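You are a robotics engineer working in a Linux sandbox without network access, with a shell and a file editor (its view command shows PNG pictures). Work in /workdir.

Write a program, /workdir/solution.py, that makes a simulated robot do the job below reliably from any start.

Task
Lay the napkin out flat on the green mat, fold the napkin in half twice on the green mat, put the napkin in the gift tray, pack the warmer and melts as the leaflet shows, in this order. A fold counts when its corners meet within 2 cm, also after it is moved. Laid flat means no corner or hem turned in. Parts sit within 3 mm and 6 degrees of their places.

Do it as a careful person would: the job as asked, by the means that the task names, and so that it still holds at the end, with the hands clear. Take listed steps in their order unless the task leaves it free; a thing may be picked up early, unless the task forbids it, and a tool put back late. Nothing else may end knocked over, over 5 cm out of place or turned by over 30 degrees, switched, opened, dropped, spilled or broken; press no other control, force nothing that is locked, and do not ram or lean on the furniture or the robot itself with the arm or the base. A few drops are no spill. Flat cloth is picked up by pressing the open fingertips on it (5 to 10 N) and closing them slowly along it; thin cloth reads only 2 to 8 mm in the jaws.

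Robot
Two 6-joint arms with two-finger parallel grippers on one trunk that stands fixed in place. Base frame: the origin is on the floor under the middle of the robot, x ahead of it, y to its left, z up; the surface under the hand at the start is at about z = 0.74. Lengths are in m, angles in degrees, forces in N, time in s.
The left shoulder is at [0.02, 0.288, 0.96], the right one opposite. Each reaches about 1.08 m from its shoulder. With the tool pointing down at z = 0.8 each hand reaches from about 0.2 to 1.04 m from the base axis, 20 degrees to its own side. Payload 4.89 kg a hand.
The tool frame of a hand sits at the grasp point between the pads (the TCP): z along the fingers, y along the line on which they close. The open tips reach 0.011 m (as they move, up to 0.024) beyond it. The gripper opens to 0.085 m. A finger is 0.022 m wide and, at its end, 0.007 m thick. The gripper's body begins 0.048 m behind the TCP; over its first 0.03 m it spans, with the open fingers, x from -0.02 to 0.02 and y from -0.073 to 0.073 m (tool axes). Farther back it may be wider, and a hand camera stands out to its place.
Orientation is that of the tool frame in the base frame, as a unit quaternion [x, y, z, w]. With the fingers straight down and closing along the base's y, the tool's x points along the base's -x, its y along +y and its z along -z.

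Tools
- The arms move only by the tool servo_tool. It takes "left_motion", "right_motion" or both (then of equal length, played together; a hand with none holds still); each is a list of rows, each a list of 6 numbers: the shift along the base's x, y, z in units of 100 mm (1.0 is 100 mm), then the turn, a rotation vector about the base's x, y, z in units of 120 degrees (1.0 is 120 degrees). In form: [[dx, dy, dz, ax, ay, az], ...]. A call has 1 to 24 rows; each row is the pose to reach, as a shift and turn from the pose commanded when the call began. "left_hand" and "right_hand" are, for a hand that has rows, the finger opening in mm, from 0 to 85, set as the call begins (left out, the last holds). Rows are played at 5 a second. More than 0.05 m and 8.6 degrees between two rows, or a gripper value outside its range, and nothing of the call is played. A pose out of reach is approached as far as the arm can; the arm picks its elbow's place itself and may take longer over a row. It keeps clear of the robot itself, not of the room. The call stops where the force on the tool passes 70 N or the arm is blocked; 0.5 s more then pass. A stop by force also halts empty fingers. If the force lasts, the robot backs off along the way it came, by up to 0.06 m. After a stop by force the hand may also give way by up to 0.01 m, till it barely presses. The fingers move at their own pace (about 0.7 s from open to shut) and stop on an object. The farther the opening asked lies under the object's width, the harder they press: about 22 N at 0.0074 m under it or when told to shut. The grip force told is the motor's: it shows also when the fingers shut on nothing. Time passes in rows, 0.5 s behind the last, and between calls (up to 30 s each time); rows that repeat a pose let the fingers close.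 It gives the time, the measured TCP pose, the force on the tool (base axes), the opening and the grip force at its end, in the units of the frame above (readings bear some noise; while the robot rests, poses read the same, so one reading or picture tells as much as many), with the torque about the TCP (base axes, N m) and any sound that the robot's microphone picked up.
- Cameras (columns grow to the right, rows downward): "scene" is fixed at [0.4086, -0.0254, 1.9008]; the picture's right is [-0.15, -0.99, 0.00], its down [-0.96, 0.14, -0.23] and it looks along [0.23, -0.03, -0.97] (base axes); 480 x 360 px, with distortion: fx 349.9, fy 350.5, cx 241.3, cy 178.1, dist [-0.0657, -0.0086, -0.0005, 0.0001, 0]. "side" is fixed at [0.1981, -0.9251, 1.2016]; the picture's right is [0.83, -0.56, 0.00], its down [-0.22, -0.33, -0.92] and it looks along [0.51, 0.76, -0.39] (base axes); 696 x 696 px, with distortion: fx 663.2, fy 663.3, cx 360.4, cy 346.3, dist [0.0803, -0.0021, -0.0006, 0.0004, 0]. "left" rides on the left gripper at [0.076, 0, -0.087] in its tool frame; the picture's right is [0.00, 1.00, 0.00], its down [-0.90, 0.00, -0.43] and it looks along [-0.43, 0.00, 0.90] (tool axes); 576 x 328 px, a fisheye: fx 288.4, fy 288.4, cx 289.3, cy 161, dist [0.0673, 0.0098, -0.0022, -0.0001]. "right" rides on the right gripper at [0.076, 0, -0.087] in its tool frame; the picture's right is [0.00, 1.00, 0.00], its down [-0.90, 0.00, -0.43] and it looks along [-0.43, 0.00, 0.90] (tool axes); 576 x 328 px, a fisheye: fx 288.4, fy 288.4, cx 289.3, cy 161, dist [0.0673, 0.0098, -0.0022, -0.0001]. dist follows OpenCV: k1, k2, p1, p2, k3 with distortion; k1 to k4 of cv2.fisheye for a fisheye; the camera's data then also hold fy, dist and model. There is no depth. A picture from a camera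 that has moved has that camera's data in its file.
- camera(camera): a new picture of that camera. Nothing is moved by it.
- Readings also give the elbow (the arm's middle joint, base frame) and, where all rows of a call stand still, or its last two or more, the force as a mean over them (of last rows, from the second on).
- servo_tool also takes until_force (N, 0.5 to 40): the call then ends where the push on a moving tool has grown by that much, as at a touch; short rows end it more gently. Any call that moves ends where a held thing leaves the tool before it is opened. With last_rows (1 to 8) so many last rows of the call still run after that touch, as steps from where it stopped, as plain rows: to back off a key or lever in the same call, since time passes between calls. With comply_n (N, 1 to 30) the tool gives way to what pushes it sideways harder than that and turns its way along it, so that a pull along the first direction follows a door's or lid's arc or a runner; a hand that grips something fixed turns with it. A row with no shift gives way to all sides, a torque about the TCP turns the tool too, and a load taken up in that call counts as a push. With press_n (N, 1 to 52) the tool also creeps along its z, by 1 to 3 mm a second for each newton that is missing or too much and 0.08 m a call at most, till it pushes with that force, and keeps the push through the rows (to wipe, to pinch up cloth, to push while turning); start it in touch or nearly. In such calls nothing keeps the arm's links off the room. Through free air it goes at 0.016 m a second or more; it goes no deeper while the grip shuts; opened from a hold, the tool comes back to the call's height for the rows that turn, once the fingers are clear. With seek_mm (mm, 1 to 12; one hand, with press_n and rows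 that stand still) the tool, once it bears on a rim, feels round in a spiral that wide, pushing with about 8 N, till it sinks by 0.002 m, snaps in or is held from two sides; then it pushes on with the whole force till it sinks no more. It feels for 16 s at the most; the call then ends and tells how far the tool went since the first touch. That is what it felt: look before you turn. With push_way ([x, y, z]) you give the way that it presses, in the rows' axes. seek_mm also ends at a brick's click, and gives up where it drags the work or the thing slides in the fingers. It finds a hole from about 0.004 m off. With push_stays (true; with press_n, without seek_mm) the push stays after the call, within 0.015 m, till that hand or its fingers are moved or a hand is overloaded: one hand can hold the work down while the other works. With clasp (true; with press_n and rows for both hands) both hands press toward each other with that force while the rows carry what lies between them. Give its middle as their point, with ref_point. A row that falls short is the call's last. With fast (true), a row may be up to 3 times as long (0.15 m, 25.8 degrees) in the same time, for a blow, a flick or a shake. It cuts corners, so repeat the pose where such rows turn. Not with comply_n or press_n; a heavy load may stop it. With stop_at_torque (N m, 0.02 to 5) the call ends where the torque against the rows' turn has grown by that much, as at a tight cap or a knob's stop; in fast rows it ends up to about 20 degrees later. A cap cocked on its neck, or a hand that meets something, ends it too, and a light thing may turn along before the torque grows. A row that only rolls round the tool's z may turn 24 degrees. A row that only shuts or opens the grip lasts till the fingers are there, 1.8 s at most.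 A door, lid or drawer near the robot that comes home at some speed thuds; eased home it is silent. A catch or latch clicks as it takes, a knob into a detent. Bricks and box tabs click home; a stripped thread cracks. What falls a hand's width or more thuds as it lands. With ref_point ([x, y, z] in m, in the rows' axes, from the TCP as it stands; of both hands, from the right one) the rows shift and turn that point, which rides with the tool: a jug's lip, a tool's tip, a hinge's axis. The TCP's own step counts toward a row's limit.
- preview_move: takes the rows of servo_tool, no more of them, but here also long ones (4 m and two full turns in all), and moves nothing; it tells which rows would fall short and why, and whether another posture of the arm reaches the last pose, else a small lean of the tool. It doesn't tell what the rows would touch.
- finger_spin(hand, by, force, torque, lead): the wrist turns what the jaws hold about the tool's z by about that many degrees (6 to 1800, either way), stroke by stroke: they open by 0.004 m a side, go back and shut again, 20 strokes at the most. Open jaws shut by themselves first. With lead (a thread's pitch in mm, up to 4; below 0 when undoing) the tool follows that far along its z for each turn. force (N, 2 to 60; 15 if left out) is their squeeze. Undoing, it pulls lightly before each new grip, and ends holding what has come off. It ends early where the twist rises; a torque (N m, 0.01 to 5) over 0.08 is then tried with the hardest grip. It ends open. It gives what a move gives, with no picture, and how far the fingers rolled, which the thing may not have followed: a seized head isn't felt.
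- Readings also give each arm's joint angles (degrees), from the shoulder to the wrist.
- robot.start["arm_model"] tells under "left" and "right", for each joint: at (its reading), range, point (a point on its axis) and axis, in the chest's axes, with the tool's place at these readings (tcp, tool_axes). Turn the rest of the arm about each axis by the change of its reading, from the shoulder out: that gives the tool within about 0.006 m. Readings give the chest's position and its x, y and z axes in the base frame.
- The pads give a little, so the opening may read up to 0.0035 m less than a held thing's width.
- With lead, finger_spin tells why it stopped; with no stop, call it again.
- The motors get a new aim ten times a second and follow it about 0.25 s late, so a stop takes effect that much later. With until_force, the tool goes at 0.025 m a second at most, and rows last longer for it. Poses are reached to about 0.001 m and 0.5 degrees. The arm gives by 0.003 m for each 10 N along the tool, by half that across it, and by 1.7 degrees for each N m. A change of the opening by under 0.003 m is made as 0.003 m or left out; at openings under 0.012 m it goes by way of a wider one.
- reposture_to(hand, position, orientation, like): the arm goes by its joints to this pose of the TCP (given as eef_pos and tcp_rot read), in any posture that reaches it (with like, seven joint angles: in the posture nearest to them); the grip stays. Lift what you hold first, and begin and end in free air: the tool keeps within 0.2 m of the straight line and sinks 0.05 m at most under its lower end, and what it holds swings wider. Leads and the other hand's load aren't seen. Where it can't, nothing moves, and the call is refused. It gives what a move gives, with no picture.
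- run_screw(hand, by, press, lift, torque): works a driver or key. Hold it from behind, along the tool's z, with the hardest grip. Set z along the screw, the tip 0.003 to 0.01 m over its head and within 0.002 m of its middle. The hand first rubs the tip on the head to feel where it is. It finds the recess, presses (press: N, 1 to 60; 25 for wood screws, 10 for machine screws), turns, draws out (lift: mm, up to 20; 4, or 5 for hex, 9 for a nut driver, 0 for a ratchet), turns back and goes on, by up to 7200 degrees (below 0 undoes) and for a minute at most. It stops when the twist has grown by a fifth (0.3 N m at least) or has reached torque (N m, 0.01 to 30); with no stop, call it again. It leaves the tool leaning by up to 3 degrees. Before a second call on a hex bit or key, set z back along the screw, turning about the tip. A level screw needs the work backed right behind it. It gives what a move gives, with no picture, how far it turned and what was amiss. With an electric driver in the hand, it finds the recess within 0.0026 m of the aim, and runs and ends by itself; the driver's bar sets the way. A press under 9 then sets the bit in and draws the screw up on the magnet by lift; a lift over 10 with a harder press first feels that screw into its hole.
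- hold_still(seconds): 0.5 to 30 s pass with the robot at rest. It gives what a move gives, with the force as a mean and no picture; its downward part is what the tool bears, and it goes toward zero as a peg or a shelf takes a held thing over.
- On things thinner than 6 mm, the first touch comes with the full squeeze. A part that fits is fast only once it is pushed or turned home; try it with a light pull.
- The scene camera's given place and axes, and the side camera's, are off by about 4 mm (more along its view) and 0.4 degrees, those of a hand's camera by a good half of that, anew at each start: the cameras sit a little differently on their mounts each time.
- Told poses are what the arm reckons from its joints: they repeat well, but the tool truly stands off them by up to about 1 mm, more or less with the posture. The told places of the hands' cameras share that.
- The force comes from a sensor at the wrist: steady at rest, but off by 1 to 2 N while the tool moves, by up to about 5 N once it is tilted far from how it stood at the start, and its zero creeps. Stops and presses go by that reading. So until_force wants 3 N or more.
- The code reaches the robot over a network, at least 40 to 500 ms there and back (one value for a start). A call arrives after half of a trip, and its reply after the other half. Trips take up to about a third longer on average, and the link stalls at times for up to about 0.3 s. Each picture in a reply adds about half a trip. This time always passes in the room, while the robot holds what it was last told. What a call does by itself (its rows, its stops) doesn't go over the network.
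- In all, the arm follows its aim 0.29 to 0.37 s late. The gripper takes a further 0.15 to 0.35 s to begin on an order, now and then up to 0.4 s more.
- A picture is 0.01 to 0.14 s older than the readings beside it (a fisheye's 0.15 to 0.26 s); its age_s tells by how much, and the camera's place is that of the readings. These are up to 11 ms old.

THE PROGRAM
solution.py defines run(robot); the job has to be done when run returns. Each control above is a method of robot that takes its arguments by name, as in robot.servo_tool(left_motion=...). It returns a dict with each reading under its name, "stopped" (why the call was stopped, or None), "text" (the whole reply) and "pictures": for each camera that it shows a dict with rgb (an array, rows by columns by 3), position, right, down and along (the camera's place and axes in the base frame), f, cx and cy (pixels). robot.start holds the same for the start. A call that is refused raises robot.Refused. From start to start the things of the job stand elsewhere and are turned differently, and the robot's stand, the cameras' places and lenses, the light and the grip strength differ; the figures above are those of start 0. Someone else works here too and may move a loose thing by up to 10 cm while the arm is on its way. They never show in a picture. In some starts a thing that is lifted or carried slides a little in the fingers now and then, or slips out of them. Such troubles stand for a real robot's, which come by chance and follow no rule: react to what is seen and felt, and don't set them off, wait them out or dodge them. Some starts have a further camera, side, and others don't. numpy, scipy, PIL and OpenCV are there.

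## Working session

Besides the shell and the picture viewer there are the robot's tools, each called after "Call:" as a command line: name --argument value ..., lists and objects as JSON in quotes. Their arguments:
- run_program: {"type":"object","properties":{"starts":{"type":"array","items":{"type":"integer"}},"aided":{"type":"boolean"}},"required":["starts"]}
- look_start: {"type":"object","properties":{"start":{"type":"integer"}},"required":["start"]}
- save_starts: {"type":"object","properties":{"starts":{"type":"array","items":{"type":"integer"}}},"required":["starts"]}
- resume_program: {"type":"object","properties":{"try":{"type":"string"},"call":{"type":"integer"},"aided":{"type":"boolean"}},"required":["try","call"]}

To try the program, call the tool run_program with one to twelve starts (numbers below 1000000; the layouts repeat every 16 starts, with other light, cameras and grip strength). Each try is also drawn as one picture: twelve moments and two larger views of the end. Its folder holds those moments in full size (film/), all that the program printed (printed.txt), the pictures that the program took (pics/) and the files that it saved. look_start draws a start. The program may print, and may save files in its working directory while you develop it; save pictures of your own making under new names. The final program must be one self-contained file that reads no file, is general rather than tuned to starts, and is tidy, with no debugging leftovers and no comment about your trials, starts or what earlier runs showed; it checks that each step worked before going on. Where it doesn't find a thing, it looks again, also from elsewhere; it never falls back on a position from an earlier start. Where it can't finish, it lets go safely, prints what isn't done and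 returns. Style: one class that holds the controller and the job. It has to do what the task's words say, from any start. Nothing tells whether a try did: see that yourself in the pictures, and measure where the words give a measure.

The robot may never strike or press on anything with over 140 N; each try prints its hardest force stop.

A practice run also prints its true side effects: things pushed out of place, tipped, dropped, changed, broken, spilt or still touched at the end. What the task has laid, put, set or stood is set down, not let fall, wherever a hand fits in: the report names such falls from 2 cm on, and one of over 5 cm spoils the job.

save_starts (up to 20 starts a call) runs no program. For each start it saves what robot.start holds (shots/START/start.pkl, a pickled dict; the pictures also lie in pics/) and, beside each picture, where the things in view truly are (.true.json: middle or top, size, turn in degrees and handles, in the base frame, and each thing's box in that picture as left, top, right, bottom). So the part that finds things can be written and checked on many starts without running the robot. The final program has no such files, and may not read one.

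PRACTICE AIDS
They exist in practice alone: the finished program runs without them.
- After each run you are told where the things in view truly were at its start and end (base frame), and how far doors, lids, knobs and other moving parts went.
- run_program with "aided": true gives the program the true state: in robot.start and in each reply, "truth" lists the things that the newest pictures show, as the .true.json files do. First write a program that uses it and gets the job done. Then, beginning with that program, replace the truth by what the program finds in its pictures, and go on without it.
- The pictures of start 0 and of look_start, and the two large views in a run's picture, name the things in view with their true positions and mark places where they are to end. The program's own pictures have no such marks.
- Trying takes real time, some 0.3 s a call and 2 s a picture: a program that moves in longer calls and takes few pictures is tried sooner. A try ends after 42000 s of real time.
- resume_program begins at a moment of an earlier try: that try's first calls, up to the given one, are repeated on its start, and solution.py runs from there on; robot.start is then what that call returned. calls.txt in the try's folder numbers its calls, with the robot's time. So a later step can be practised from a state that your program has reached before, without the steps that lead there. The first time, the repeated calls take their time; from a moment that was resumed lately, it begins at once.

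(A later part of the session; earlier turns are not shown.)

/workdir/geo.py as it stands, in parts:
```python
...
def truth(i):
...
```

```bash
cd /workdir && cat src/z_dev* | head -90; cat mk.sh; cat pk.py
```

```text
import time, json, os
class Dev(GiftPacker):
    CAP=5400; STEPS=[]; BACK=0.037; IRON=True
    STROKE=[(0.016,0.01,0.0),(0.024,0.022,0.004),(0.035,0.02,0.01),(0.042,0.013,0.014),(0.046,0.006,0.016)]
    def __init__(self, robot):
        super().__init__(robot); self.t0=time.time(); self.k=0; self.truth=robot.start.get('truth'); self.logf=open('log.txt','w'); self.released=None; self.npic=0
    def w(self,*a): print(f"[{time.time()-self.t0:.0f}s c{self.now['clock']}]",*a,file=self.logf,flush=True)
    def call(self,name,**a):
        if time.time()-self.t0>self.CAP: raise TimeoutError
        r=super().call(name,**a); n=self.now
        self.w('  ',name,{k:(len(v) if k.endswith('motion') else v) for k,v in a.items()},'STOP '+str(r) if r else '',*[f"|{h[0]} {np.round(self.pose(h),4).tolist()[:3]}{np.round(self.pose(h)[3:]).tolist()} F{n[h+'_ft_force']} w{n[h+'_width']} g{n[h+'_grasp_force']}" for h in HANDS if h+'_motion' in a])
        known=('clock','left','right','chest')
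        for line in n['text'].split('\n'):
            if not line.startswith(known): self.w('      TEXT',line[:300])
        return r
    def look(self,camera):
        r=self.robot.camera(camera=camera); self.truth=r.get('truth') or self.truth; self.npic+=1
        self.w('   look',camera,self.npic); self.pic=self.unmasked(camera,r['pictures'][camera])
        with open('truth.txt','a') as f: print(json.dumps({'cam':camera,'n':self.npic,'pos':list(self.pic['position']),'truth':r.get('truth'),'mat':None if self.mat is None else list(self.mat),**{h:[list(self.pose(h)),self.width(h)] for h in HANDS}}),file=f)
        return self.pic
    def shots(self,hands=HANDS):
        for h in hands: self.look(h)
    def true(self,name):
        for t in self.truth or []:
            if t['name']==name and 'top' not in t: return t
    def describe(self,cloth,folds):
        corners,(sides,stray)=self.corners(cloth),self.measure(cloth)
        self.note(f"SEEN {folds} "+" ".join("%.1f"%c["flaw"] for c in corners)+f" {np.round(sides*1000).astype(int)} {stray:.3f}",cloth,[c["tip"] for c in corners])
    def note(self,text,cloth=None,marks=(),side=False,shot=False):
        if shot: self.shots()
        if side:
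            try: self.look('side')
            except Exception: self.look('scene')
        n=self.true('napkin'); self.k+=1
        self.w(f'N{self.k}',text,'' if cloth is None else f"area {cloth['area']:.4f}",'' if not n else f"TRUE open {n['lies_open']} top {n['top_z']} "+str(np.round((np.array(n['own_corners'])-[*self.mat,TABLE])*1000).astype(int).tolist()))
        if cloth is not None:
            im=cloth['rgb'].astype(np.uint8).copy(); o=cloth['xy'][0,0]
            px=lambda p:(int((p[1]-o[1])/CELL),int((p[0]-o[0])/CELL))
            for p in marks: cv2.circle(im,px(p),7,(0,0,255),2)
            if n:
                for p in n['own_corners']: cv2.circle(im,px(p),3,(0,255,255),-1)
            im=np.ascontiguousarray(im[::-1,::-1][50:,40:]); cv2.putText(im,text[:30],(3,50),0,0.7,(255,255,255),2)
            cv2.imwrite(f'n{self.k:02d}.png',im[...,::-1])
TN={'tealight':'beeswax tealight','warmer':'melt warmer','dish':'warmer dish',**{k+' melt':k+' wax melt' for k in ('red','pink','orange','purple','green')}}
def _report(self,name,what,state,*more):
    t=self.true(TN[name])
    self.w('P',name,what,None if state is None else f"{np.round(state[:3]*1000,1).tolist()} tilt {tilt_of(state):.0f}",*more,'' if not t else f"TRUE {t['centre']} {t['tilt']}"+('' if state is None else f" err {np.round((state[:3]-t['centre'])*1000,1).tolist()}"))
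Dev.report=_report; Dev.OFF={}
def _go(self,paths,speed=0.24,grip=None,**o):
    r=GiftPacker.go(self,paths,speed,grip,**o)
    for h,p in paths.items():
        d=self.pose(h)-np.atleast_2d(p)[-1]
        if not r and (norm(d[:3])>0.004 or norm(d[3:])>2.5): self.w('SHORT',h,np.round(d,3).tolist())
    return r
Dev.go=_go
def start_no(): return int(os.getcwd().split('start')[-1].split('_')[0].split('/')[0]) if 'start' in os.getcwd() else 0
#!/bin/sh
cd /workdir; python3 - "$1" <<'P'
import sys,ast,re
r=lambda n: open(f'src/{n}.py').read()
h=r('a_head'); i=h.index('\n\ndef unit'); p=r('a2_parts'); j=p.index('\n\ndef circle')
s=h[:i]+p[:j]+h[i:].rstrip('\n')+'\n'+p[j:]+''.join(r(n) for n in ('b_motion','c_cloth_vision','d_cloth','e_parts_vision','f_pack','g_job'))
if sys.argv[1]!='final': s+=r('z_dev')+r('x_common')+r(sys.argv[1])
else:
    s=''.join(l for l in s.splitlines(True) if not re.match(r'\s*self\.(note|w|report|describe)\(|\s*self\.fits =',l) and not l.rstrip().endswith('#D'))
    s=re.sub(r'\n*(    # -{20,})',r'\n\n\1',s); s=re.sub(r'\n{3,}(    \S)',r'\n\n\1',s); s=s.rstrip('\n')+'\n'
ast.parse(s); open('solution.py','w').write(s)
P
import numpy as np, cv2, json, glob, os
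from PIL import Image
def load(path):
    p=json.load(open(path[:-4]+'.json'))
    for k in ('position','right','down','along','dist'): p[k]=np.array(p[k],float)
    p['rgb']=np.array(Image.open(path).convert('RGB')); p.setdefault('model','pinhole'); return p
def looks(run):
    T=[json.loads(l) for l in open(run+'/truth.txt')]
    fs=sorted(f for f in glob.glob(run+'/pics/*.png') if not os.path.basename(f).startswith('000'))
    return [(f,t) for f,t in zip(fs[max(len(fs)-len(T),0):],T)]
def things(t): return {x['name']+('_top' if 'top' in x else ''):x for x in (t['truth'] or [])}
```

```bash
cd /workdir && python3 - <<'EOF'
import json,glob,numpy as np
for run in sorted(glob.glob('runs/056_start*'))+sorted(glob.glob('runs/037_start*'))+sorted(glob.glob('runs/029_start*')):
    try: T=[json.loads(l) for l in open(run+'/truth.txt')]
    except Exception as e: continue
    last={}
    for t in T:
        for x in t['truth'] or []:
            if 'centre' in x: last[x['name']]=x
    if 'gift tray' not in last: continue
    tr=np.array(last['gift tray']['centre'])
    out=[]
    for n in ('beeswax tealight','melt warmer','warmer dish','red wax melt','pink wax melt','purple wax melt'):
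        if n in last:
            x=last[n]; out.append("%s %s t%s f%s"%(n.split()[0][:4],np.round((np.array(x['centre'])-tr)*1000)[:2].astype(int).tolist(),x['tilt'],[int(round(v*1000)) for v in x['foot_top_z']]))
    if abs(last.get('warmer dish',{'centre':[0,0,0]})['centre'][2]-0.826)<0.004: print(run[5:],' | '.join(out))
EOF
for s in 113 114 115; do grep -h "P \(warmer\|dish\|red melt\|tealight\) \(check\|held\)\|mouth\|short\|calib" runs/056_start$s/log.txt | cut -c1-220 | head -24; echo; done
```

```text
056_start113 bees [105, 56] t0 f[758, 782] | melt [105, 56] t0 f[765, 823] | warm [105, 57] t0 f[816, 837] | red [105, 58] t0 f[826, 847] | pink [80, -19] t0 f[765, 786] | purp [131, -72] t0 f[765, 786]
056_start114 bees [104, 55] t0 f[758, 782] | melt [105, 56] t0 f[765, 823] | warm [105, 57] t0 f[816, 837] | red [103, 57] t0 f[826, 847] | pink [79, -20] t0 f[765, 786] | purp [130, -71] t0 f[765, 786]
056_start115 bees [105, 55] t0 f[758, 782] | melt [104, 57] t0 f[765, 823] | warm [104, 58] t0 f[816, 837] | red [104, 58] t0 f[826, 847] | pink [79, -20] t0 f[765, 786] | purp [132, -71] t0 f[765, 786]
056_start116 bees [104, 57] t0 f[758, 782] | melt [104, 58] t0 f[765, 823] | warm [104, 59] t0 f[816, 837] | red [105, 59] t0 f[826, 847] | pink [80, -18] t0 f[765, 786] | purp [131, -70] t0 f[765, 786]
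056_start118 bees [104, 55] t0 f[758, 782] | melt [105, 56] t0 f[765, 823] | warm [105, 57] t0 f[816, 837] | red [105, 57] t0 f[826, 847] | pink [79, -19] t0 f[765, 786] | purp [130, -72] t0 f[765, 786]
056_start119 bees [104, 56] t0 f[758, 782] | melt [105, 56] t0 f[765, 823] | warm [105, 57] t0 f[816, 837] | red [104, 58] t0 f[826, 847] | pink [79, -19] t0 f[765, 786] | purp [130, -71] t0 f[765, 786]
056_start121 bees [105, 55] t0 f[758, 782] | melt [105, 57] t0 f[765, 823] | warm [104, 57] t0 f[816, 837] | red [105, 58] t0 f[826, 847] | pink [80, -20] t0 f[765, 786] | purp [131, -73] t0 f[765, 786]
056_start122 bees [104, 55] t0 f[758, 782] | melt [105, 56] t0 f[765, 823] | warm [104, 57] t0 f[816, 837] | red [105, 58] t0 f[826, 847] | pink [80, -20] t0 f[765, 786] | purp [130, -72] t0 f[765, 786]
056_start123 bees [105, 56] t0 f[758, 782] | melt [105, 56] t0 f[765, 823] | warm [104, 57] t0 f[816, 837] | red [103, 58] t0 f[826, 847] | pink [80, -19] t0 f[765, 786] | purp [131, -71] t0 f[765, 786]
037_start65 bees [104, 55] t0 f[758, 782] | melt [104, 56] t0 f[765, 823] | warm [104, 57] t0 f[816, 837] | red [105, 57] t0 f[826, 847] | pink [80, -21] t0 f[765, 786] | purp [130, -73] t0 f[765, 786]
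037_start66 bees [104, 55] t0 f[758, 782] | melt [105, 56] t0 f[765, 823] | warm [105, 57] t0 f[816, 837] | red [105, 57] t0 f[826, 847] | pink [80, -20] t0 f[765, 786] | purp [131, -72] t0 f[765, 786]
037_start69 bees [104, 55] t0 f[758, 782] | melt [104, 56] t0 f[765, 823] | warm [105, 57] t0 f[816, 837] | red [105, 57] t0 f[826, 847] | pink [80, -20] t0 f[765, 786] | purp [130, -73] t0 f[765, 786]
037_start70 bees [104, 56] t0 f[758, 782] | melt [105, 56] t0 f[765, 823] | warm [105, 57] t0 f[816, 837] | red [105, 59] t0 f[826, 847] | pink [79, -19] t0 f[765, 786] | purp [130, -71] t0 f[765, 786]
037_start71 bees [105, 55] t0 f[758, 782] | melt [105, 55] t0 f[765, 823] | warm [105, 56] t0 f[816, 837] | red [104, 58] t0 f[826, 847] | pink [80, -20] t0 f[765, 786] | purp [131, -72] t0 f[765, 786]
037_start72 bees [104, 55] t0 f[758, 782] | melt [104, 56] t0 f[765, 823] | warm [104, 57] t0 f[816, 837] | red [104, 57] t0 f[826, 847] | pink [80, -20] t0 f[765, 786] | purp [130, -72] t0 f[765, 786]
037_start73 bees [105, 55] t0 f[758, 782] | melt [104, 56] t0 f[765, 823] | warm [104, 57] t0 f[816, 837] | red [105, 57] t0 f[826, 847] | pink [80, -20] t0 f[765, 786] | purp [130, -73] t0 f[765, 786]
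037_start74 bees [104, 55] t0 f[758, 782] | melt [104, 56] t0 f[765, 823] | warm [104, 57] t0 f[816, 837] | red [104, 58] t0 f[826, 847] | pink [80, -19] t0 f[765, 786] | purp [130, -72] t0 f[765, 786]
037_start75 bees [104, 54] t0 f[758, 782] | melt [105, 56] t0 f[765, 823] | warm [104, 56] t0 f[816, 837] | red [104, 57] t0 f[826, 847] | pink [80, -21] t0 f[765, 786] | purp [131, -73] t0 f[765, 786]
029_start11 bees [105, 55] t0 f[758, 782] | melt [105, 56] t0 f[765, 823] | warm [104, 56] t0 f[816, 837] | red [105, 57] t0 f[826, 847] | pink [80, -20] t0 f[765, 786] | purp [131, -72] t0 f[765, 786]
029_start14 bees [105, 56] t0 f[758, 782] | melt [104, 57] t0 f[765, 823] | warm [104, 58] t0 f[816, 837] | red [103, 60] t0 f[826, 847] | pink [79, -20] t0 f[765, 786] | purp [131, -71] t0 f[765, 786]
029_start15 bees [106, 53] t0 f[758, 782] | melt [105, 55] t0 f[765, 823] | warm [105, 55] t0 f[816, 837] | red [105, 56] t0 f[826, 847] | pink [80, -21] t0 f[765, 786] | purp [129, -74] t0 f[765, 786]
029_start18 bees [106, 55] t0 f[758, 782] | melt [106, 55] t0 f[765, 823] | warm [107, 56] t0 f[816, 837] | red [106, 57] t180 f[826, 847] | pink [80, -19] t0 f[765, 786] | purp [131, -72] t0 f[765, 786]
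029_start4 bees [105, 55] t0 f[758, 782] | melt [105, 56] t0 f[765, 823] | warm [105, 57] t0 f[816, 837] | red [105, 58] t0 f[826, 847] | pink [79, -19] t0 f[765, 786] | purp [131, -72] t0 f[765, 786]
029_start6 bees [105, 55] t0 f[758, 782] | melt [105, 55] t0 f[765, 823] | warm [105, 56] t0 f[816, 837] | red [106, 56] t0 f[826, 847] | pink [80, -20] t0 f[765, 786] | purp [130, -72] t0 f[765, 786]
029_start9 bees [105, 56] t0 f[758, 782] | melt [105, 56] t0 f[765, 823] | warm [105, 57] t0 f[816, 837] | red [105, 58] t0 f[826, 847] | pink [80, -19] t0 f[765, 786] | purp [131, -71] t0 f[765, 786]
[23s c21.7] calib right [731.7, -208.3, 0.0, 0.0, 0.0, -0.2, 1.5, -1.6, -1.6, 1.3, 1.7, -2.0] 0.9280635886704985
[44s c43.5] calib left [732.5, -206.6, 0.0, 0.0, 0.0, 3.1, 1.7, 0.4, 2.2, 2.9, 0.6, 5.3] 0.9263632490139142
[1088s c262.4] calib right [731.4, -208.3, 0.0, 0.0, 0.0, 0.8, 0.0, 0.0, 0.0, 0.0, 0.0, 0.0] 0.9329387885625572
[1354s c336.4] calib right [731.9, -208.3, 0.0, 0.0, 0.0, 0.6, 0.0, 0.0, 0.0, 0.0, 0.0, 0.0] 0.9168371448454867
[1373s c356.3] P tealight held [850.6, -153.0, 812.6] tilt 3 [-0.8  0.2 -0.1] TRUE [0.849, -0.152, 0.816] 1 err [1.6, -1.0, -3.4]
[1373s c356.3] mouth [0.2 0.2] 0.89
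[1378s c361.4] short -0.1
[1392s c371.5] P tealight check [837.5, -152.7, 767.3] tilt 5 [0.5 0.5 0.8] 0.82 TRUE [0.837, -0.151, 0.77] 0 err [0.5, -1.7, -2.7]
[1412s c393.3] P warmer held [857.9, -152.9, 832.1] tilt 1 [-0.9  0.3  0.3] TRUE [0.857, -0.151, 0.833] 0 err [0.9, -1.9, -0.9]
[1412s c393.3] mouth [-0.2 -0.3] 0.95
[1417s c398.1] short 0.1
[1427s c408.1] P warmer check [836.4, -154.1, 794.4] tilt 2 [-0.3 -0.6  0.6] 0.76 TRUE [0.837, -0.152, 0.794] 0 err [-0.6, -2.1, 0.4]
[1448s c430.0] P dish held [855.8, -153.9, 865.5] tilt 5 [ 1.  -1.  -0.8] TRUE [0.856, -0.151, 0.865] 0 err [-0.2, -2.9, 0.5]
[1448s c430.0] mouth [ 0.6 -0.2] 0.75
[1454s c434.7] short -0.3
[1464s c444.6] P dish check [837.7, -153.6, 827.6] tilt 1 [ 0.9 -0.1  1.1] 0.84 TRUE [0.837, -0.152, 0.826] 0 err [0.7, -1.6, 1.6]
[1488s c466.5] P red melt held [847.9, -154.1, 878.5] tilt 5 [-1.   0.1  1. ] TRUE [0.846, -0.152, 0.88] 0 err [1.9, -2.1, -1.5]
[1488s c466.5] mouth [ 1.2 -0.1] 0.81
[1493s c471.3] short -0.4
[1501s c480.8] P red melt check [837.9, -153.6, 837.1] tilt 3 [ 1.1 -0.1  0.6] 0.86 TRUE [0.838, -0.152, 0.836] 0 err [-0.1, -1.6, 1.1]
[1522s c501.7] mouth [-0.3 -0.3] 0.94
[1527s c506.6] short -0.4
[1557s c538.5] mouth [ 0.3 -0.1] 0.92
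[1563s c543.1] short 1.2

[23s c22.2] calib right [680.2, -206.7, 0.0, 0.0, 0.0, -0.4, 0.2, 2.6, -0.7, 7.7, 4.0, -4.7] 0.9069663912325113
[47s c46.1] calib left [681.4, -206.9, 0.0, 0.0, 0.0, 2.7, -0.4, -0.2, -1.8, 5.6, -4.4, 1.2] 0.908171427565244
[1014s c255.4] calib right [680.4, -206.4, 0.0, 0.0, 0.0, -1.5, 0.0, 0.0, 0.0, 0.0, 0.0, 0.0] 0.9129350879483124
[1291s c331.6] calib right [680.2, -206.3, 0.0, 0.0, 0.0, 0.1, 0.0, 0.0, 0.0, 0.0, 0.0, 0.0] 0.9324847609149086
[1311s c352.9] P tealight held [798.6, -151.7, 811.0] tilt 2 [-0.4 -0.3  1.1] TRUE [0.799, -0.152, 0.816] 0 err [-0.4, 0.3, -5.0]
[1312s c352.9] mouth [ 0.  -0.4] 0.87
[1317s c358.2] short 0.0
[1327s c368.9] P tealight check [785.0, -151.8, 767.2] tilt 5 [-0.1  0.   0.7] 0.87 TRUE [0.786, -0.152, 0.77] 0 err [-1.0, 0.2, -2.8]
[1349s c391.4] P warmer held [806.1, -151.9, 833.2] tilt 0 [-0.8 -0.1 -0.1] TRUE [0.807, -0.152, 0.834] 0 err [-0.9, 0.1, -0.8]
[1349s c391.4] mouth [-0.  0.] 0.9
[1354s c396.3] short -0.4
[1363s c406.6] P warmer check [784.8, -152.2, 794.4] tilt 2 [-0.4 -0.4  0.6] 0.79 TRUE [0.787, -0.152, 0.794] 0 err [-2.2, -0.2, 0.4]
[1384s c428.9] P dish held [804.6, -152.6, 865.3] tilt 5 [ 0.6 -0.8 -0.4] TRUE [0.807, -0.152, 0.865] 1 err [-2.4, -0.6, 0.3]
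[1384s c428.9] mouth [0.5 0.3] 0.8
[1390s c433.7] short -0.4
[1399s c443.8] P dish check [785.9, -151.8, 827.1] tilt 0 [0.7 0.  0.6] 0.85 TRUE [0.787, -0.152, 0.826] 0 err [-1.1, 0.2, 1.1]
[1446s c495.5] P red melt held [795.5, -150.9, 877.6] tilt 13 [0.1 0.8 1.8] TRUE [0.796, -0.152, 0.877] 0 err [-0.5, 1.1, 0.6]
[1446s c495.5] mouth [1.  0.1] 0.83
[1451s c500.1] short 2.1
[1460s c510.4] P red melt check [784.5, -152.1, 837.1] tilt 2 [-0.7 -0.3  0.6] 0.84 TRUE [0.786, -0.152, 0.836] 0 err [-1.5, -0.1, 1.1]
[1480s c532.1] mouth [0.2 0. ] 0.85
[1486s c537.3] short -0.6
[1515s c568.6] mouth [ 0.6 -0.4] 0.88
[1522s c573.8] short 0.0

[25s c22.2] calib right [581.0, -256.5, 0.0, 0.0, 0.0, -3.2, -2.2, -0.8, -4.9, 2.9, 1.5, -4.6] 0.9239525953636842
[46s c43.1] calib left [582.4, -255.7, 0.0, 0.0, 0.0, -9.1, 1.1, 1.8, 2.0, 2.3, -1.2, -8.9] 0.9404381031791514
[2019s c506.6] calib right [580.9, -256.6, 0.0, 0.0, 0.0, -2.6, 0.0, 0.0, 0.0, 0.0, 0.0, 0.0] 0.9382311074981814
[2259s c576.5] calib right [580.9, -256.4, 0.0, 0.0, 0.0, -3.9, 0.0, 0.0, 0.0, 0.0, 0.0, 0.0] 0.9303719159170777
[2277s c594.8] P tealight held [700.7, -202.5, 812.0] tilt 2 [-1.6 -0.6  0.4] TRUE [0.7, -0.202, 0.816] 0 err [0.7, -0.5, -4.0]
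[2277s c594.8] mouth [-0.2 -0.2] 0.89
[2282s c599.6] short -0.5
[2292s c608.9] P tealight check [685.8, -202.5, 767.2] tilt 6 [-0.2 -0.3  0.7] 0.81 TRUE [0.687, -0.202, 0.77] 0 err [-1.2, -0.5, -2.8]
[2326s c646.2] P warmer held [706.2, -202.4, 831.4] tilt 1 [ 0.  -0.3  0.9] TRUE [0.706, -0.202, 0.833] 1 err [0.2, -0.4, -1.6]
[2326s c646.2] mouth [-0.3  0. ] 0.89
[2331s c650.8] short 0.1
[2339s c660.0] P warmer check [684.8, -202.6, 793.6] tilt 0 [-0.8 -0.4 -0.2] 0.85 TRUE [0.685, -0.202, 0.794] 0 err [-0.2, -0.6, -0.4]
[2362s c680.4] P dish held [704.6, -203.8, 863.8] tilt 5 [ 1.  -1.   0.8] TRUE [0.706, -0.202, 0.864] 0 err [-1.4, -1.8, -0.2]
[2362s c680.4] mouth [-0.5 -0.3] 0.76
[2369s c685.0] short 0.3
[2377s c694.9] P dish check [684.6, -202.2, 827.2] tilt 1 [-1.1 -0.1  0.7] 0.85 TRUE [0.685, -0.202, 0.826] 0 err [-0.4, -0.2, 1.2]
[2396s c715.8] P red melt held [696.1, -202.7, 880.4] tilt 1 [-0.5 -0.4 -0.6] TRUE [0.696, -0.202, 0.881] 0 err [0.1, -0.7, -0.6]
[2396s c715.8] mouth [-0.8  0. ] 0.85
[2400s c720.3] short -0.8
[2409s c730.5] P red melt check [685.4, -202.6, 837.6] tilt 2 [-0.2 -0.4  1.1] 0.91 TRUE [0.686, -0.202, 0.836] 0 err [-0.6, -0.6, 1.6]
[2430s c752.2] mouth [ 0.6 -0.1] 0.94
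[2434s c756.0] short 5.0
[2479s c773.7] short 0.5
[2509s c804.3] mouth [-1.5 -1.5] 0.94
```

```bash
cd /workdir && python3 - <<'EOF'
import json,glob,numpy as np
for run in ('runs/056_start114','runs/056_start115','runs/056_start122'):
    T=[json.loads(l) for l in open(run+'/truth.txt')]
    print(run)
    prev=None; on=False
    for t in T:
        th={x['name']:x for x in t['truth'] or [] if 'centre' in x}
        w=th.get('melt warmer')
        if w and abs(w['centre'][2]-0.794)<0.002: on=True
        if not on: continue
        s=[]
        for n in ('gift tray','beeswax tealight','melt warmer','warmer dish','red wax melt'):
            s.append("%s %s t%s"%(n[:6],[int(round(v*1000)) for v in th[n]['centre']],th[n]['tilt']) if n in th and th[n]['centre'][1]>-0.3 else '-')
        print(t['n'],t['cam'],np.round(t['right'][0],3)[:4].tolist(),' | '.join(s))
EOF
```

```text
runs/056_start114
75 right [0.785, -0.152, 0.892, -19.697] gift t [682, -207, 765] t0 | beeswa [786, -152, 770] t0 | melt w [787, -152, 794] t0 | - | -
76 right [0.785, -0.152, 0.893, 59.589] gift t [682, -207, 765] t0 | beeswa [786, -152, 770] t0 | melt w [787, -152, 794] t0 | - | -
77 right [0.771, -0.499, 0.858, -39.516] gift t [682, -207, 765] t0 | beeswa [786, -152, 770] t0 | melt w [787, -152, 794] t0 | - | -
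78 right [0.771, -0.498, 0.858, 39.408] gift t [682, -207, 765] t0 | beeswa [786, -152, 770] t0 | melt w [787, -152, 794] t0 | - | -
79 right [0.767, -0.497, 0.805, 0.344] gift t [682, -207, 765] t0 | beeswa [786, -152, 770] t0 | melt w [787, -152, 794] t0 | - | -
80 right [0.805, -0.152, 0.883, -0.115] gift t [682, -207, 765] t0 | beeswa [786, -152, 770] t0 | melt w [787, -152, 794] t0 | warmer [807, -152, 865] t1 | -
81 right [0.786, -0.152, 0.908, -19.923] gift t [682, -207, 765] t0 | beeswa [786, -152, 770] t0 | melt w [787, -152, 794] t0 | warmer [787, -152, 826] t0 | -
82 right [0.785, -0.152, 0.907, 60.001] gift t [682, -207, 765] t0 | beeswa [786, -152, 770] t0 | melt w [787, -152, 794] t0 | warmer [787, -152, 826] t0 | -
83 right [0.566, -0.585, 0.858, -39.986] gift t [682, -207, 765] t0 | beeswa [786, -152, 770] t0 | melt w [787, -152, 794] t0 | warmer [787, -152, 826] t0 | -
84 right [0.566, -0.585, 0.858, 39.624] gift t [682, -207, 765] t0 | beeswa [786, -152, 770] t0 | melt w [787, -152, 794] t0 | warmer [787, -152, 826] t0 | -
85 right [0.566, -0.594, 0.806, 86.544] gift t [682, -207, 765] t0 | beeswa [786, -152, 770] t0 | melt w [787, -152, 794] t0 | warmer [787, -152, 826] t0 | -
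86 right [0.701, -0.454, 0.858, -39.986] gift t [682, -207, 765] t0 | beeswa [786, -152, 770] t0 | melt w [787, -152, 794] t0 | warmer [787, -152, 826] t0 | -
87 right [0.701, -0.454, 0.858, 39.77] gift t [682, -207, 765] t0 | beeswa [786, -152, 770] t0 | melt w [787, -152, 794] t0 | warmer [787, -152, 826] t0 | -
88 right [0.699, -0.461, 0.809, 0.344] gift t [682, -207, 765] t0 | beeswa [786, -152, 770] t0 | melt w [787, -152, 794] t0 | warmer [787, -152, 826] t0 | -
89 right [0.796, -0.152, 0.905, -0.229] gift t [682, -207, 765] t0 | beeswa [786, -152, 770] t0 | melt w [787, -152, 794] t0 | warmer [787, -152, 826] t0 | red wa [796, -152, 877] t0
90 right [0.785, -0.152, 0.917, -19.584] gift t [682, -207, 765] t0 | beeswa [786, -152, 770] t0 | melt w [787, -152, 794] t0 | warmer [787, -152, 826] t0 | red wa [786, -152, 836] t0
91 right [0.785, -0.152, 0.917, 59.746] gift t [682, -207, 765] t0 | beeswa [786, -152, 770] t0 | melt w [787, -152, 794] t0 | warmer [787, -152, 826] t0 | red wa [786, -152, 836] t0
92 right [0.644, -0.381, 0.858, -39.878] gift t [682, -207, 765] t0 | beeswa [786, -152, 770] t0 | melt w [787, -152, 794] t0 | warmer [787, -152, 826] t0 | red wa [786, -152, 836] t0
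93 right [0.646, -0.38, 0.858, 39.986] gift t [682, -207, 765] t0 | beeswa [786, -152, 770] t0 | melt w [787, -152, 794] t0 | warmer [787, -152, 826] t0 | red wa [786, -152, 836] t0
94 right [0.645, -0.38, 0.809, -0.115] gift t [682, -207, 765] t0 | beeswa [786, -152, 770] t0 | melt w [787, -152, 794] t0 | warmer [787, -152, 826] t0 | red wa [786, -152, 836] t0
95 right [0.821, -0.278, 0.837, 0.344] gift t [682, -207, 765] t0 | beeswa [786, -152, 770] t0 | melt w [787, -152, 794] t0 | warmer [787, -152, 826] t0 | red wa [786, -152, 836] t0
96 right [0.81, -0.278, 0.875, -19.584] gift t [682, -207, 765] t0 | beeswa [786, -152, 770] t0 | melt w [787, -152, 794] t0 | warmer [787, -152, 826] t0 | red wa [786, -152, 836] t0
97 right [0.811, -0.278, 0.875, 59.333] gift t [682, -207, 765] t0 | beeswa [786, -152, 770] t0 | melt w [787, -152, 794] t0 | warmer [787, -152, 826] t0 | red wa [786, -152, 836] t0
98 right [0.604, -0.456, 0.858, -39.624] gift t [682, -207, 765] t0 | beeswa [786, -152, 770] t0 | melt w [787, -152, 794] t0 | warmer [787, -152, 826] t0 | red wa [786, -152, 836] t0
99 right [0.605, -0.455, 0.858, 39.986] gift t [682, -207, 765] t0 | beeswa [786, -152, 770] t0 | melt w [787, -152, 794] t0 | warmer [787, -152, 826] t0 | red wa [786, -152, 836] t0
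100 right [0.604, -0.455, 0.809, 10.098] gift t [682, -207, 765] t0 | beeswa [786, -152, 770] t0 | melt w [787, -152, 794] t0 | warmer [787, -152, 826] t0 | red wa [786, -152, 836] t0
101 right [0.821, -0.224, 0.845, 10.098] gift t [682, -207, 765] t0 | beeswa [786, -152, 770] t0 | melt w [787, -152, 794] t0 | warmer [787, -152, 826] t0 | red wa [786, -152, 836] t0
102 right [0.811, -0.227, 0.875, -20.149] gift t [682, -207, 765] t0 | beeswa [786, -152, 770] t0 | melt w [787, -151, 794] t0 | warmer [787, -150, 826] t0 | red wa [785, -150, 836] t0
103 right [0.811, -0.227, 0.875, 59.902] gift t [682, -207, 765] t0 | beeswa [786, -152, 770] t0 | melt w [787, -151, 794] t0 | warmer [787, -150, 826] t0 | red wa [785, -150, 836] t0
104 right [0.839, -0.415, 0.858, -39.986] gift t [682, -207, 765] t0 | beeswa [786, -152, 770] t0 | melt w [787, -151, 794] t0 | warmer [787, -150, 826] t0 | red wa [785, -150, 836] t0
105 right [0.839, -0.415, 0.858, 39.986] gift t [682, -207, 765] t0 | beeswa [786, -152, 770] t0 | melt w [787, -151, 794] t0 | warmer [787, -150, 826] t0 | red wa [785, -150, 836] t0
106 right [0.831, -0.411, 0.809, -0.115] gift t [682, -207, 765] t0 | beeswa [786, -152, 770] t0 | melt w [787, -151, 794] t0 | warmer [787, -150, 826] t0 | red wa [785, -150, 836] t0
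107 right [0.77, -0.279, 0.837, 0.344] gift t [682, -207, 765] t0 | beeswa [786, -152, 770] t0 | melt w [787, -151, 794] t0 | warmer [787, -150, 826] t0 | red wa [785, -150, 836] t0
108 right [0.76, -0.278, 0.875, -19.81] gift t [682, -207, 765] t0 | beeswa [786, -152, 770] t0 | melt w [787, -151, 794] t0 | warmer [787, -150, 826] t0 | red wa [785, -150, 836] t0
109 right [0.76, -0.278, 0.875, 59.746] gift t [682, -207, 765] t0 | beeswa [786, -152, 770] t0 | melt w [787, -151, 794] t0 | warmer [787, -150, 826] t0 | red wa [785, -150, 836] t0
110 right [0.615, -0.508, 0.858, -39.624] gift t [682, -207, 765] t0 | beeswa [786, -152, 770] t0 | melt w [787, -151, 794] t0 | warmer [787, -150, 826] t0 | red wa [785, -150, 836] t0
111 right [0.615, -0.508, 0.858, 39.878] gift t [682, -207, 765] t0 | beeswa [786, -152, 770] t0 | melt w [787, -151, 794] t0 | warmer [787, -150, 826] t0 | red wa [785, -150, 836] t0
112 right [0.613, -0.507, 0.809, -0.229] gift t [682, -207, 765] t0 | beeswa [786, -152, 770] t0 | melt w [787, -151, 794] t0 | warmer [787, -150, 826] t0 | red wa [785, -150, 836] t0
113 right [0.769, -0.222, 0.855, 24.598] gift t [682, -207, 765] t0 | beeswa [786, -152, 770] t0 | melt w [787, -151, 794] t0 | warmer [787, -150, 826] t0 | red wa [785, -150, 836] t0
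114 right [0.76, -0.226, 0.875, -19.923] gift t [682, -207, 765] t0 | beeswa [786, -152, 770] t0 | melt w [787, -151, 794] t0 | warmer [787, -150, 826] t0 | red wa [785, -150, 836] t0
115 right [0.76, -0.226, 0.875, 59.746] gift t [682, -207, 765] t0 | beeswa [786, -152, 770] t0 | melt w [787, -151, 794] t0 | warmer [787, -150, 826] t0 | red wa [785, -150, 836] t0
runs/056_start115
121 right [0.686, -0.202, 0.892, -19.923] gift t [582, -257, 765] t0 | beeswa [687, -202, 770] t0 | melt w [685, -202, 794] t0 | - | -
122 right [0.686, -0.202, 0.893, 60.001] gift t [582, -257, 765] t0 | beeswa [687, -202, 770] t0 | melt w [685, -202, 794] t0 | - | -
123 right [0.627, -0.529, 0.858, -39.624] gift t [582, -257, 765] t0 | beeswa [687, -202, 770] t0 | melt w [685, -202, 794] t0 | - | -
124 right [0.628, -0.529, 0.858, 39.731] gift t [582, -257, 765] t0 | beeswa [687, -202, 770] t0 | melt w [685, -202, 794] t0 | - | -
125 right [0.624, -0.527, 0.805, 0.115] gift t [582, -257, 765] t0 | beeswa [687, -202, 770] t0 | melt w [685, -202, 794] t0 | - | -
126 right [0.706, -0.203, 0.883, 0.0] gift t [582, -257, 765] t0 | beeswa [687, -202, 770] t0 | melt w [685, -202, 794] t0 | warmer [706, -202, 864] t0 | -
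127 right [0.686, -0.202, 0.907, -20.036] gift t [582, -257, 765] t0 | beeswa [687, -202, 770] t0 | melt w [685, -202, 794] t0 | warmer [685, -202, 826] t0 | -
128 right [0.685, -0.202, 0.907, 59.902] gift t [582, -257, 765] t0 | beeswa [687, -202, 770] t0 | melt w [685, -202, 794] t0 | warmer [685, -202, 826] t0 | -
129 right [0.448, -0.53, 0.859, -39.986] gift t [582, -257, 765] t0 | beeswa [687, -202, 770] t0 | melt w [685, -202, 794] t0 | warmer [685, -202, 826] t0 | -
130 right [0.449, -0.529, 0.858, 39.878] gift t [582, -257, 765] t0 | beeswa [687, -202, 770] t0 | melt w [685, -202, 794] t0 | warmer [685, -202, 826] t0 | -
131 right [0.448, -0.53, 0.809, 0.458] gift t [582, -257, 765] t0 | beeswa [687, -202, 770] t0 | melt w [685, -202, 794] t0 | warmer [685, -202, 826] t0 | -
132 right [0.696, -0.202, 0.905, -0.0] gift t [582, -257, 765] t0 | beeswa [687, -202, 770] t0 | melt w [685, -202, 794] t0 | warmer [685, -202, 826] t0 | red wa [696, -202, 881] t0
133 right [0.685, -0.202, 0.916, -19.923] gift t [582, -257, 765] t0 | beeswa [687, -202, 770] t0 | melt w [685, -202, 794] t0 | warmer [685, -202, 826] t0 | red wa [686, -202, 836] t0
134 right [0.685, -0.202, 0.918, 59.902] gift t [582, -257, 765] t0 | beeswa [687, -202, 770] t0 | melt w [685, -202, 794] t0 | warmer [685, -202, 826] t0 | red wa [686, -202, 836] t0
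135 right [0.576, -0.406, 0.858, -39.77] gift t [582, -257, 765] t0 | beeswa [687, -202, 770] t0 | melt w [685, -202, 794] t0 | warmer [685, -202, 826] t0 | red wa [686, -202, 836] t0
136 right [0.576, -0.406, 0.858, 39.77] gift t [582, -257, 765] t0 | beeswa [687, -202, 770] t0 | melt w [685, -202, 794] t0 | warmer [685, -202, 826] t0 | red wa [686, -202, 836] t0
137 right [0.573, -0.406, 0.809, -69.796] gift t [582, -257, 765] t0 | beeswa [687, -202, 770] t0 | melt w [685, -202, 794] t0 | warmer [685, -202, 826] t0 | red wa [686, -202, 836] t0
138 right [0.72, -0.329, 0.837, 0.344] gift t [582, -257, 765] t0 | beeswa [687, -202, 770] t0 | melt w [685, -202, 794] t0 | warmer [685, -202, 826] t0 | red wa [686, -202, 836] t0
139 right [0.712, -0.329, 0.875, -19.584] gift t [580, -259, 765] t0 | beeswa [685, -204, 770] t0 | melt w [684, -204, 794] t0 | warmer [684, -204, 826] t0 | red wa [685, -204, 836] t0
140 right [0.711, -0.33, 0.875, 59.746] gift t [580, -259, 765] t0 | beeswa [685, -204, 770] t0 | melt w [684, -204, 794] t0 | warmer [684, -204, 826] t0 | red wa [685, -204, 836] t0
141 right [0.535, -0.501, 0.858, -39.77] gift t [580, -259, 765] t0 | beeswa [685, -204, 770] t0 | melt w [684, -204, 794] t0 | warmer [684, -204, 826] t0 | red wa [685, -204, 836] t0
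142 right [0.535, -0.501, 0.858, 39.878] gift t [580, -259, 765] t0 | beeswa [685, -204, 770] t0 | melt w [684, -204, 794] t0 | warmer [684, -204, 826] t0 | red wa [685, -204, 836] t0
143 right [0.535, -0.502, 0.81, -30.018] gift t [580, -259, 765] t0 | beeswa [685, -204, 770] t0 | melt w [684, -204, 794] t0 | warmer [684, -204, 826] t0 | red wa [685, -204, 836] t0
144 right [0.722, -0.275, 0.844, 9.756] gift t [580, -259, 765] t0 | beeswa [685, -204, 770] t0 | melt w [684, -204, 794] t0 | warmer [684, -204, 826] t0 | red wa [685, -204, 836] t0
145 right [0.71, -0.279, 0.874, -19.81] gift t [580, -259, 765] t0 | beeswa [685, -204, 770] t0 | melt w [684, -202, 794] t0 | warmer [684, -201, 826] t0 | red wa [684, -201, 836] t0
146 right [0.71, -0.278, 0.875, 59.746] gift t [580, -259, 765] t0 | beeswa [685, -204, 770] t0 | melt w [684, -202, 794] t0 | warmer [684, -201, 826] t0 | red wa [684, -201, 836] t0
147 right [0.64, -0.448, 0.858, -39.624] gift t [580, -259, 765] t0 | beeswa [685, -204, 770] t0 | melt w [684, -202, 794] t0 | warmer [684, -201, 826] t0 | red wa [684, -201, 836] t0
148 right [0.639, -0.448, 0.858, 39.77] gift t [580, -259, 765] t0 | beeswa [685, -204, 770] t0 | melt w [684, -202, 794] t0 | warmer [684, -201, 826] t0 | red wa [684, -201, 836] t0
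149 right [0.638, -0.448, 0.809, -0.0] gift t [580, -259, 765] t0 | beeswa [685, -204, 770] t0 | melt w [684, -202, 794] t0 | warmer [684, -201, 826] t0 | red wa [684, -201, 836] t0
150 right [0.669, -0.33, 0.837, 0.0] gift t [580, -259, 765] t0 | beeswa [685, -204, 770] t0 | melt w [684, -202, 794] t0 | warmer [684, -201, 826] t0 | red wa [684, -201, 836] t0
151 right [0.659, -0.33, 0.875, -19.923] gift t [580, -259, 765] t0 | beeswa [685, -204, 770] t0 | melt w [684, -202, 794] t0 | warmer [684, -202, 826] t0 | red wa [684, -201, 836] t0
152 right [0.659, -0.331, 0.875, 60.101] gift t [580, -259, 765] t0 | beeswa [685, -204, 770] t0 | melt w [684, -202, 794] t0 | warmer [684, -202, 826] t0 | red wa [684, -201, 836] t0
153 right [0.557, -0.549, 0.858, -39.878] gift t [580, -259, 765] t0 | beeswa [685, -204, 770] t0 | melt w [684, -202, 794] t0 | warmer [684, -202, 826] t0 | red wa [684, -201, 836] t0
154 right [0.557, -0.549, 0.858, 39.731] gift t [580, -259, 765] t0 | beeswa [685, -204, 770] t0 | melt w [684, -202, 794] t0 | warmer [684, -202, 826] t0 | red wa [684, -201, 836] t0
155 right [0.556, -0.548, 0.81, 0.115] gift t [580, -259, 765] t0 | beeswa [685, -204, 770] t0 | melt w [684, -202, 794] t0 | warmer [684, -202, 826] t0 | red wa [684, -201, 836] t0
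156 right [0.668, -0.275, 0.855, 24.71] gift t [580, -259, 765] t0 | beeswa [685, -204, 770] t0 | melt w [684, -202, 794] t0 | warmer [684, -202, 826] t0 | red wa [684, -201, 836] t0
157 right [0.659, -0.278, 0.875, -20.149] gift t [580, -259, 765] t0 | beeswa [685, -204, 770] t0 | melt w [684, -202, 794] t0 | warmer [684, -201, 826] t0 | red wa [684, -201, 836] t0
158 right [0.659, -0.279, 0.875, 59.902] gift t [580, -259, 765] t0 | beeswa [685, -204, 770] t0 | melt w [684, -202, 794] t0 | warmer [684, -201, 826] t0 | red wa [684, -201, 836] t0
runs/056_start122
178 right [0.788, -0.152, 0.892, -20.394] gift t [682, -207, 765] t0 | beeswa [786, -152, 770] t0 | melt w [787, -152, 794] t0 | - | -
179 right [0.788, -0.152, 0.893, 59.902] gift t [682, -207, 765] t0 | beeswa [786, -152, 770] t0 | melt w [787, -152, 794] t0 | - | -
180 right [0.775, -0.498, 0.858, -39.516] gift t [682, -207, 765] t0 | beeswa [786, -152, 770] t0 | melt w [787, -152, 794] t0 | - | -
181 right [0.775, -0.499, 0.858, 39.77] gift t [682, -207, 765] t0 | beeswa [786, -152, 770] t0 | melt w [787, -152, 794] t0 | - | -
182 right [0.769, -0.497, 0.805, 0.0] gift t [682, -207, 765] t0 | beeswa [786, -152, 770] t0 | melt w [787, -152, 794] t0 | - | -
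183 right [0.808, -0.152, 0.884, 0.0] gift t [682, -207, 765] t0 | beeswa [786, -152, 770] t0 | melt w [787, -152, 794] t0 | warmer [807, -152, 865] t1 | -
184 right [0.788, -0.151, 0.906, -19.923] gift t [682, -207, 765] t0 | beeswa [786, -152, 770] t0 | melt w [787, -152, 794] t0 | warmer [787, -152, 826] t0 | -
185 right [0.788, -0.152, 0.907, 60.001] gift t [682, -207, 765] t0 | beeswa [786, -152, 770] t0 | melt w [787, -152, 794] t0 | warmer [787, -152, 826] t0 | -
186 right [0.539, -0.519, 0.858, -40.133] gift t [682, -207, 765] t0 | beeswa [786, -152, 770] t0 | melt w [787, -152, 794] t0 | warmer [787, -152, 826] t0 | -
187 right [0.541, -0.519, 0.858, 39.878] gift t [682, -207, 765] t0 | beeswa [786, -152, 770] t0 | melt w [787, -152, 794] t0 | warmer [787, -152, 826] t0 | -
188 right [0.54, -0.519, 0.809, 0.229] gift t [682, -207, 765] t0 | beeswa [786, -152, 770] t0 | melt w [787, -152, 794] t0 | warmer [787, -152, 826] t0 | -
189 right [0.798, -0.152, 0.905, -0.458] gift t [682, -207, 765] t0 | beeswa [786, -152, 770] t0 | melt w [787, -152, 794] t0 | warmer [787, -152, 826] t0 | red wa [797, -152, 879] t1
190 right [0.788, -0.153, 0.916, -20.149] gift t [682, -207, 765] t0 | beeswa [786, -152, 770] t0 | melt w [787, -152, 794] t0 | warmer [787, -152, 826] t0 | red wa [788, -152, 836] t0
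191 right [0.787, -0.152, 0.917, 60.001] gift t [682, -207, 765] t0 | beeswa [786, -152, 770] t0 | melt w [787, -152, 794] t0 | warmer [787, -152, 826] t0 | red wa [788, -152, 836] t0
192 right [0.84, -0.478, 0.858, -39.878] gift t [682, -207, 765] t0 | beeswa [786, -152, 770] t0 | melt w [787, -152, 794] t0 | warmer [787, -152, 826] t0 | red wa [788, -152, 836] t0
193 right [0.841, -0.479, 0.858, 40.133] gift t [682, -207, 765] t0 | beeswa [786, -152, 770] t0 | melt w [787, -152, 794] t0 | warmer [787, -152, 826] t0 | red wa [788, -152, 836] t0
194 right [0.839, -0.478, 0.81, -0.229] gift t [682, -207, 765] t0 | beeswa [786, -152, 770] t0 | melt w [787, -152, 794] t0 | warmer [787, -152, 826] t0 | red wa [788, -152, 836] t0
195 right [0.838, -0.477, 0.858, -39.878] gift t [682, -207, 765] t0 | beeswa [786, -152, 770] t0 | melt w [787, -152, 794] t0 | warmer [787, -152, 826] t0 | red wa [788, -152, 836] t0
196 right [0.811, -0.406, 0.859, -39.878] gift t [682, -207, 765] t0 | beeswa [786, -152, 770] t0 | melt w [787, -152, 794] t0 | warmer [787, -152, 826] t0 | red wa [788, -152, 836] t0
197 right [0.811, -0.405, 0.859, 39.731] gift t [682, -207, 765] t0 | beeswa [786, -152, 770] t0 | melt w [787, -152, 794] t0 | warmer [787, -152, 826] t0 | red wa [788, -152, 836] t0
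198 right [0.809, -0.405, 0.809, -0.0] gift t [682, -207, 765] t0 | beeswa [786, -152, 770] t0 | melt w [787, -152, 794] t0 | warmer [787, -152, 826] t0 | red wa [788, -152, 836] t0
199 right [0.823, -0.278, 0.838, -0.0] gift t [682, -207, 765] t0 | beeswa [786, -152, 770] t0 | melt w [787, -152, 794] t0 | warmer [787, -152, 826] t0 | red wa [788, -152, 836] t0
200 right [0.812, -0.279, 0.875, -19.81] gift t [682, -207, 765] t0 | beeswa [786, -152, 770] t0 | melt w [787, -152, 794] t0 | warmer [787, -152, 826] t0 | red wa [788, -152, 836] t0
201 right [0.813, -0.279, 0.874, 60.001] gift t [682, -207, 765] t0 | beeswa [786, -152, 770] t0 | melt w [787, -152, 794] t0 | warmer [787, -152, 826] t0 | red wa [788, -152, 836] t0
202 right [0.61, -0.512, 0.858, -40.348] gift t [682, -207, 765] t0 | beeswa [786, -152, 770] t0 | melt w [787, -152, 794] t0 | warmer [787, -152, 826] t0 | red wa [788, -152, 836] t0
203 right [0.61, -0.512, 0.858, 40.24] gift t [682, -207, 765] t0 | beeswa [786, -152, 770] t0 | melt w [787, -152, 794] t0 | warmer [787, -152, 826] t0 | red wa [788, -152, 836] t0
204 right [0.609, -0.512, 0.809, 0.344] gift t [682, -207, 765] t0 | beeswa [786, -152, 770] t0 | melt w [787, -152, 794] t0 | warmer [787, -152, 826] t0 | red wa [788, -152, 836] t0
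205 right [0.823, -0.226, 0.845, 9.756] gift t [682, -207, 765] t0 | beeswa [786, -152, 770] t0 | melt w [787, -152, 794] t0 | warmer [787, -152, 826] t0 | red wa [788, -152, 836] t0
206 right [0.813, -0.227, 0.874, -19.452] gift t [682, -207, 765] t0 | beeswa [786, -152, 770] t0 | melt w [787, -151, 794] t0 | warmer [786, -150, 826] t0 | red wa [787, -149, 836] t0
207 right [0.813, -0.228, 0.876, 59.746] gift t [682, -207, 765] t0 | beeswa [786, -152, 770] t0 | melt w [787, -151, 794] t0 | warmer [786, -150, 826] t0 | red wa [787, -149, 836] t0
208 right [0.712, -0.41, 0.857, -39.986] gift t [682, -207, 765] t0 | beeswa [786, -152, 770] t0 | melt w [787, -151, 794] t0 | warmer [786, -150, 826] t0 | red wa [787, -149, 836] t0
209 right [0.712, -0.41, 0.858, 39.986] gift t [682, -207, 765] t0 | beeswa [786, -152, 770] t0 | melt w [787, -151, 794] t0 | warmer [786, -150, 826] t0 | red wa [787, -149, 836] t0
210 right [0.709, -0.41, 0.81, -10.212] gift t [682, -207, 765] t0 | beeswa [786, -152, 770] t0 | melt w [787, -151, 794] t0 | warmer [786, -150, 826] t0 | red wa [787, -149, 836] t0
211 right [0.771, -0.278, 0.837, -0.229] gift t [682, -207, 765] t0 | beeswa [786, -152, 770] t0 | melt w [787, -151, 794] t0 | warmer [786, -150, 826] t0 | red wa [787, -149, 836] t0
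212 right [0.762, -0.28, 0.875, -20.036] gift t [682, -207, 765] t0 | beeswa [786, -152, 770] t0 | melt w [787, -151, 794] t0 | warmer [786, -150, 826] t0 | red wa [787, -149, 836] t0
213 right [0.762, -0.279, 0.875, 59.902] gift t [682, -207, 765] t0 | beeswa [786, -152, 770] t0 | melt w [787, -151, 794] t0 | warmer [786, -150, 826] t0 | red wa [787, -149, 836] t0
214 right [0.694, -0.462, 0.858, -39.986] gift t [682, -207, 765] t0 | beeswa [786, -152, 770] t0 | melt w [787, -151, 794] t0 | warmer [786, -150, 826] t0 | red wa [787, -149, 836] t0
215 right [0.693, -0.462, 0.858, 39.986] gift t [682, -207, 765] t0 | beeswa [786, -152, 770] t0 | melt w [787, -151, 794] t0 | warmer [786, -150, 826] t0 | red wa [787, -149, 836] t0
216 right [0.694, -0.463, 0.809, 0.229] gift t [682, -207, 765] t0 | beeswa [786, -152, 770] t0 | melt w [787, -151, 794] t0 | warmer [786, -150, 826] t0 | red wa [787, -149, 836] t0
217 right [0.771, -0.224, 0.855, 24.958] gift t [682, -207, 765] t0 | beeswa [786, -152, 770] t0 | melt w [787, -151, 794] t0 | warmer [786, -150, 826] t0 | red wa [787, -149, 836] t0
218 right [0.762, -0.228, 0.875, -19.81] gift t [682, -207, 765] t0 | beeswa [786, -152, 770] t0 | melt w [787, -151, 794] t0 | warmer [786, -150, 826] t0 | red wa [787, -149, 836] t0
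219 right [0.762, -0.227, 0.875, 60.001] gift t [682, -207, 765] t0 | beeswa [786, -152, 770] t0 | melt w [787, -151, 794] t0 | warmer [786, -150, 826] t0 | red wa [787, -149, 836] t0
```

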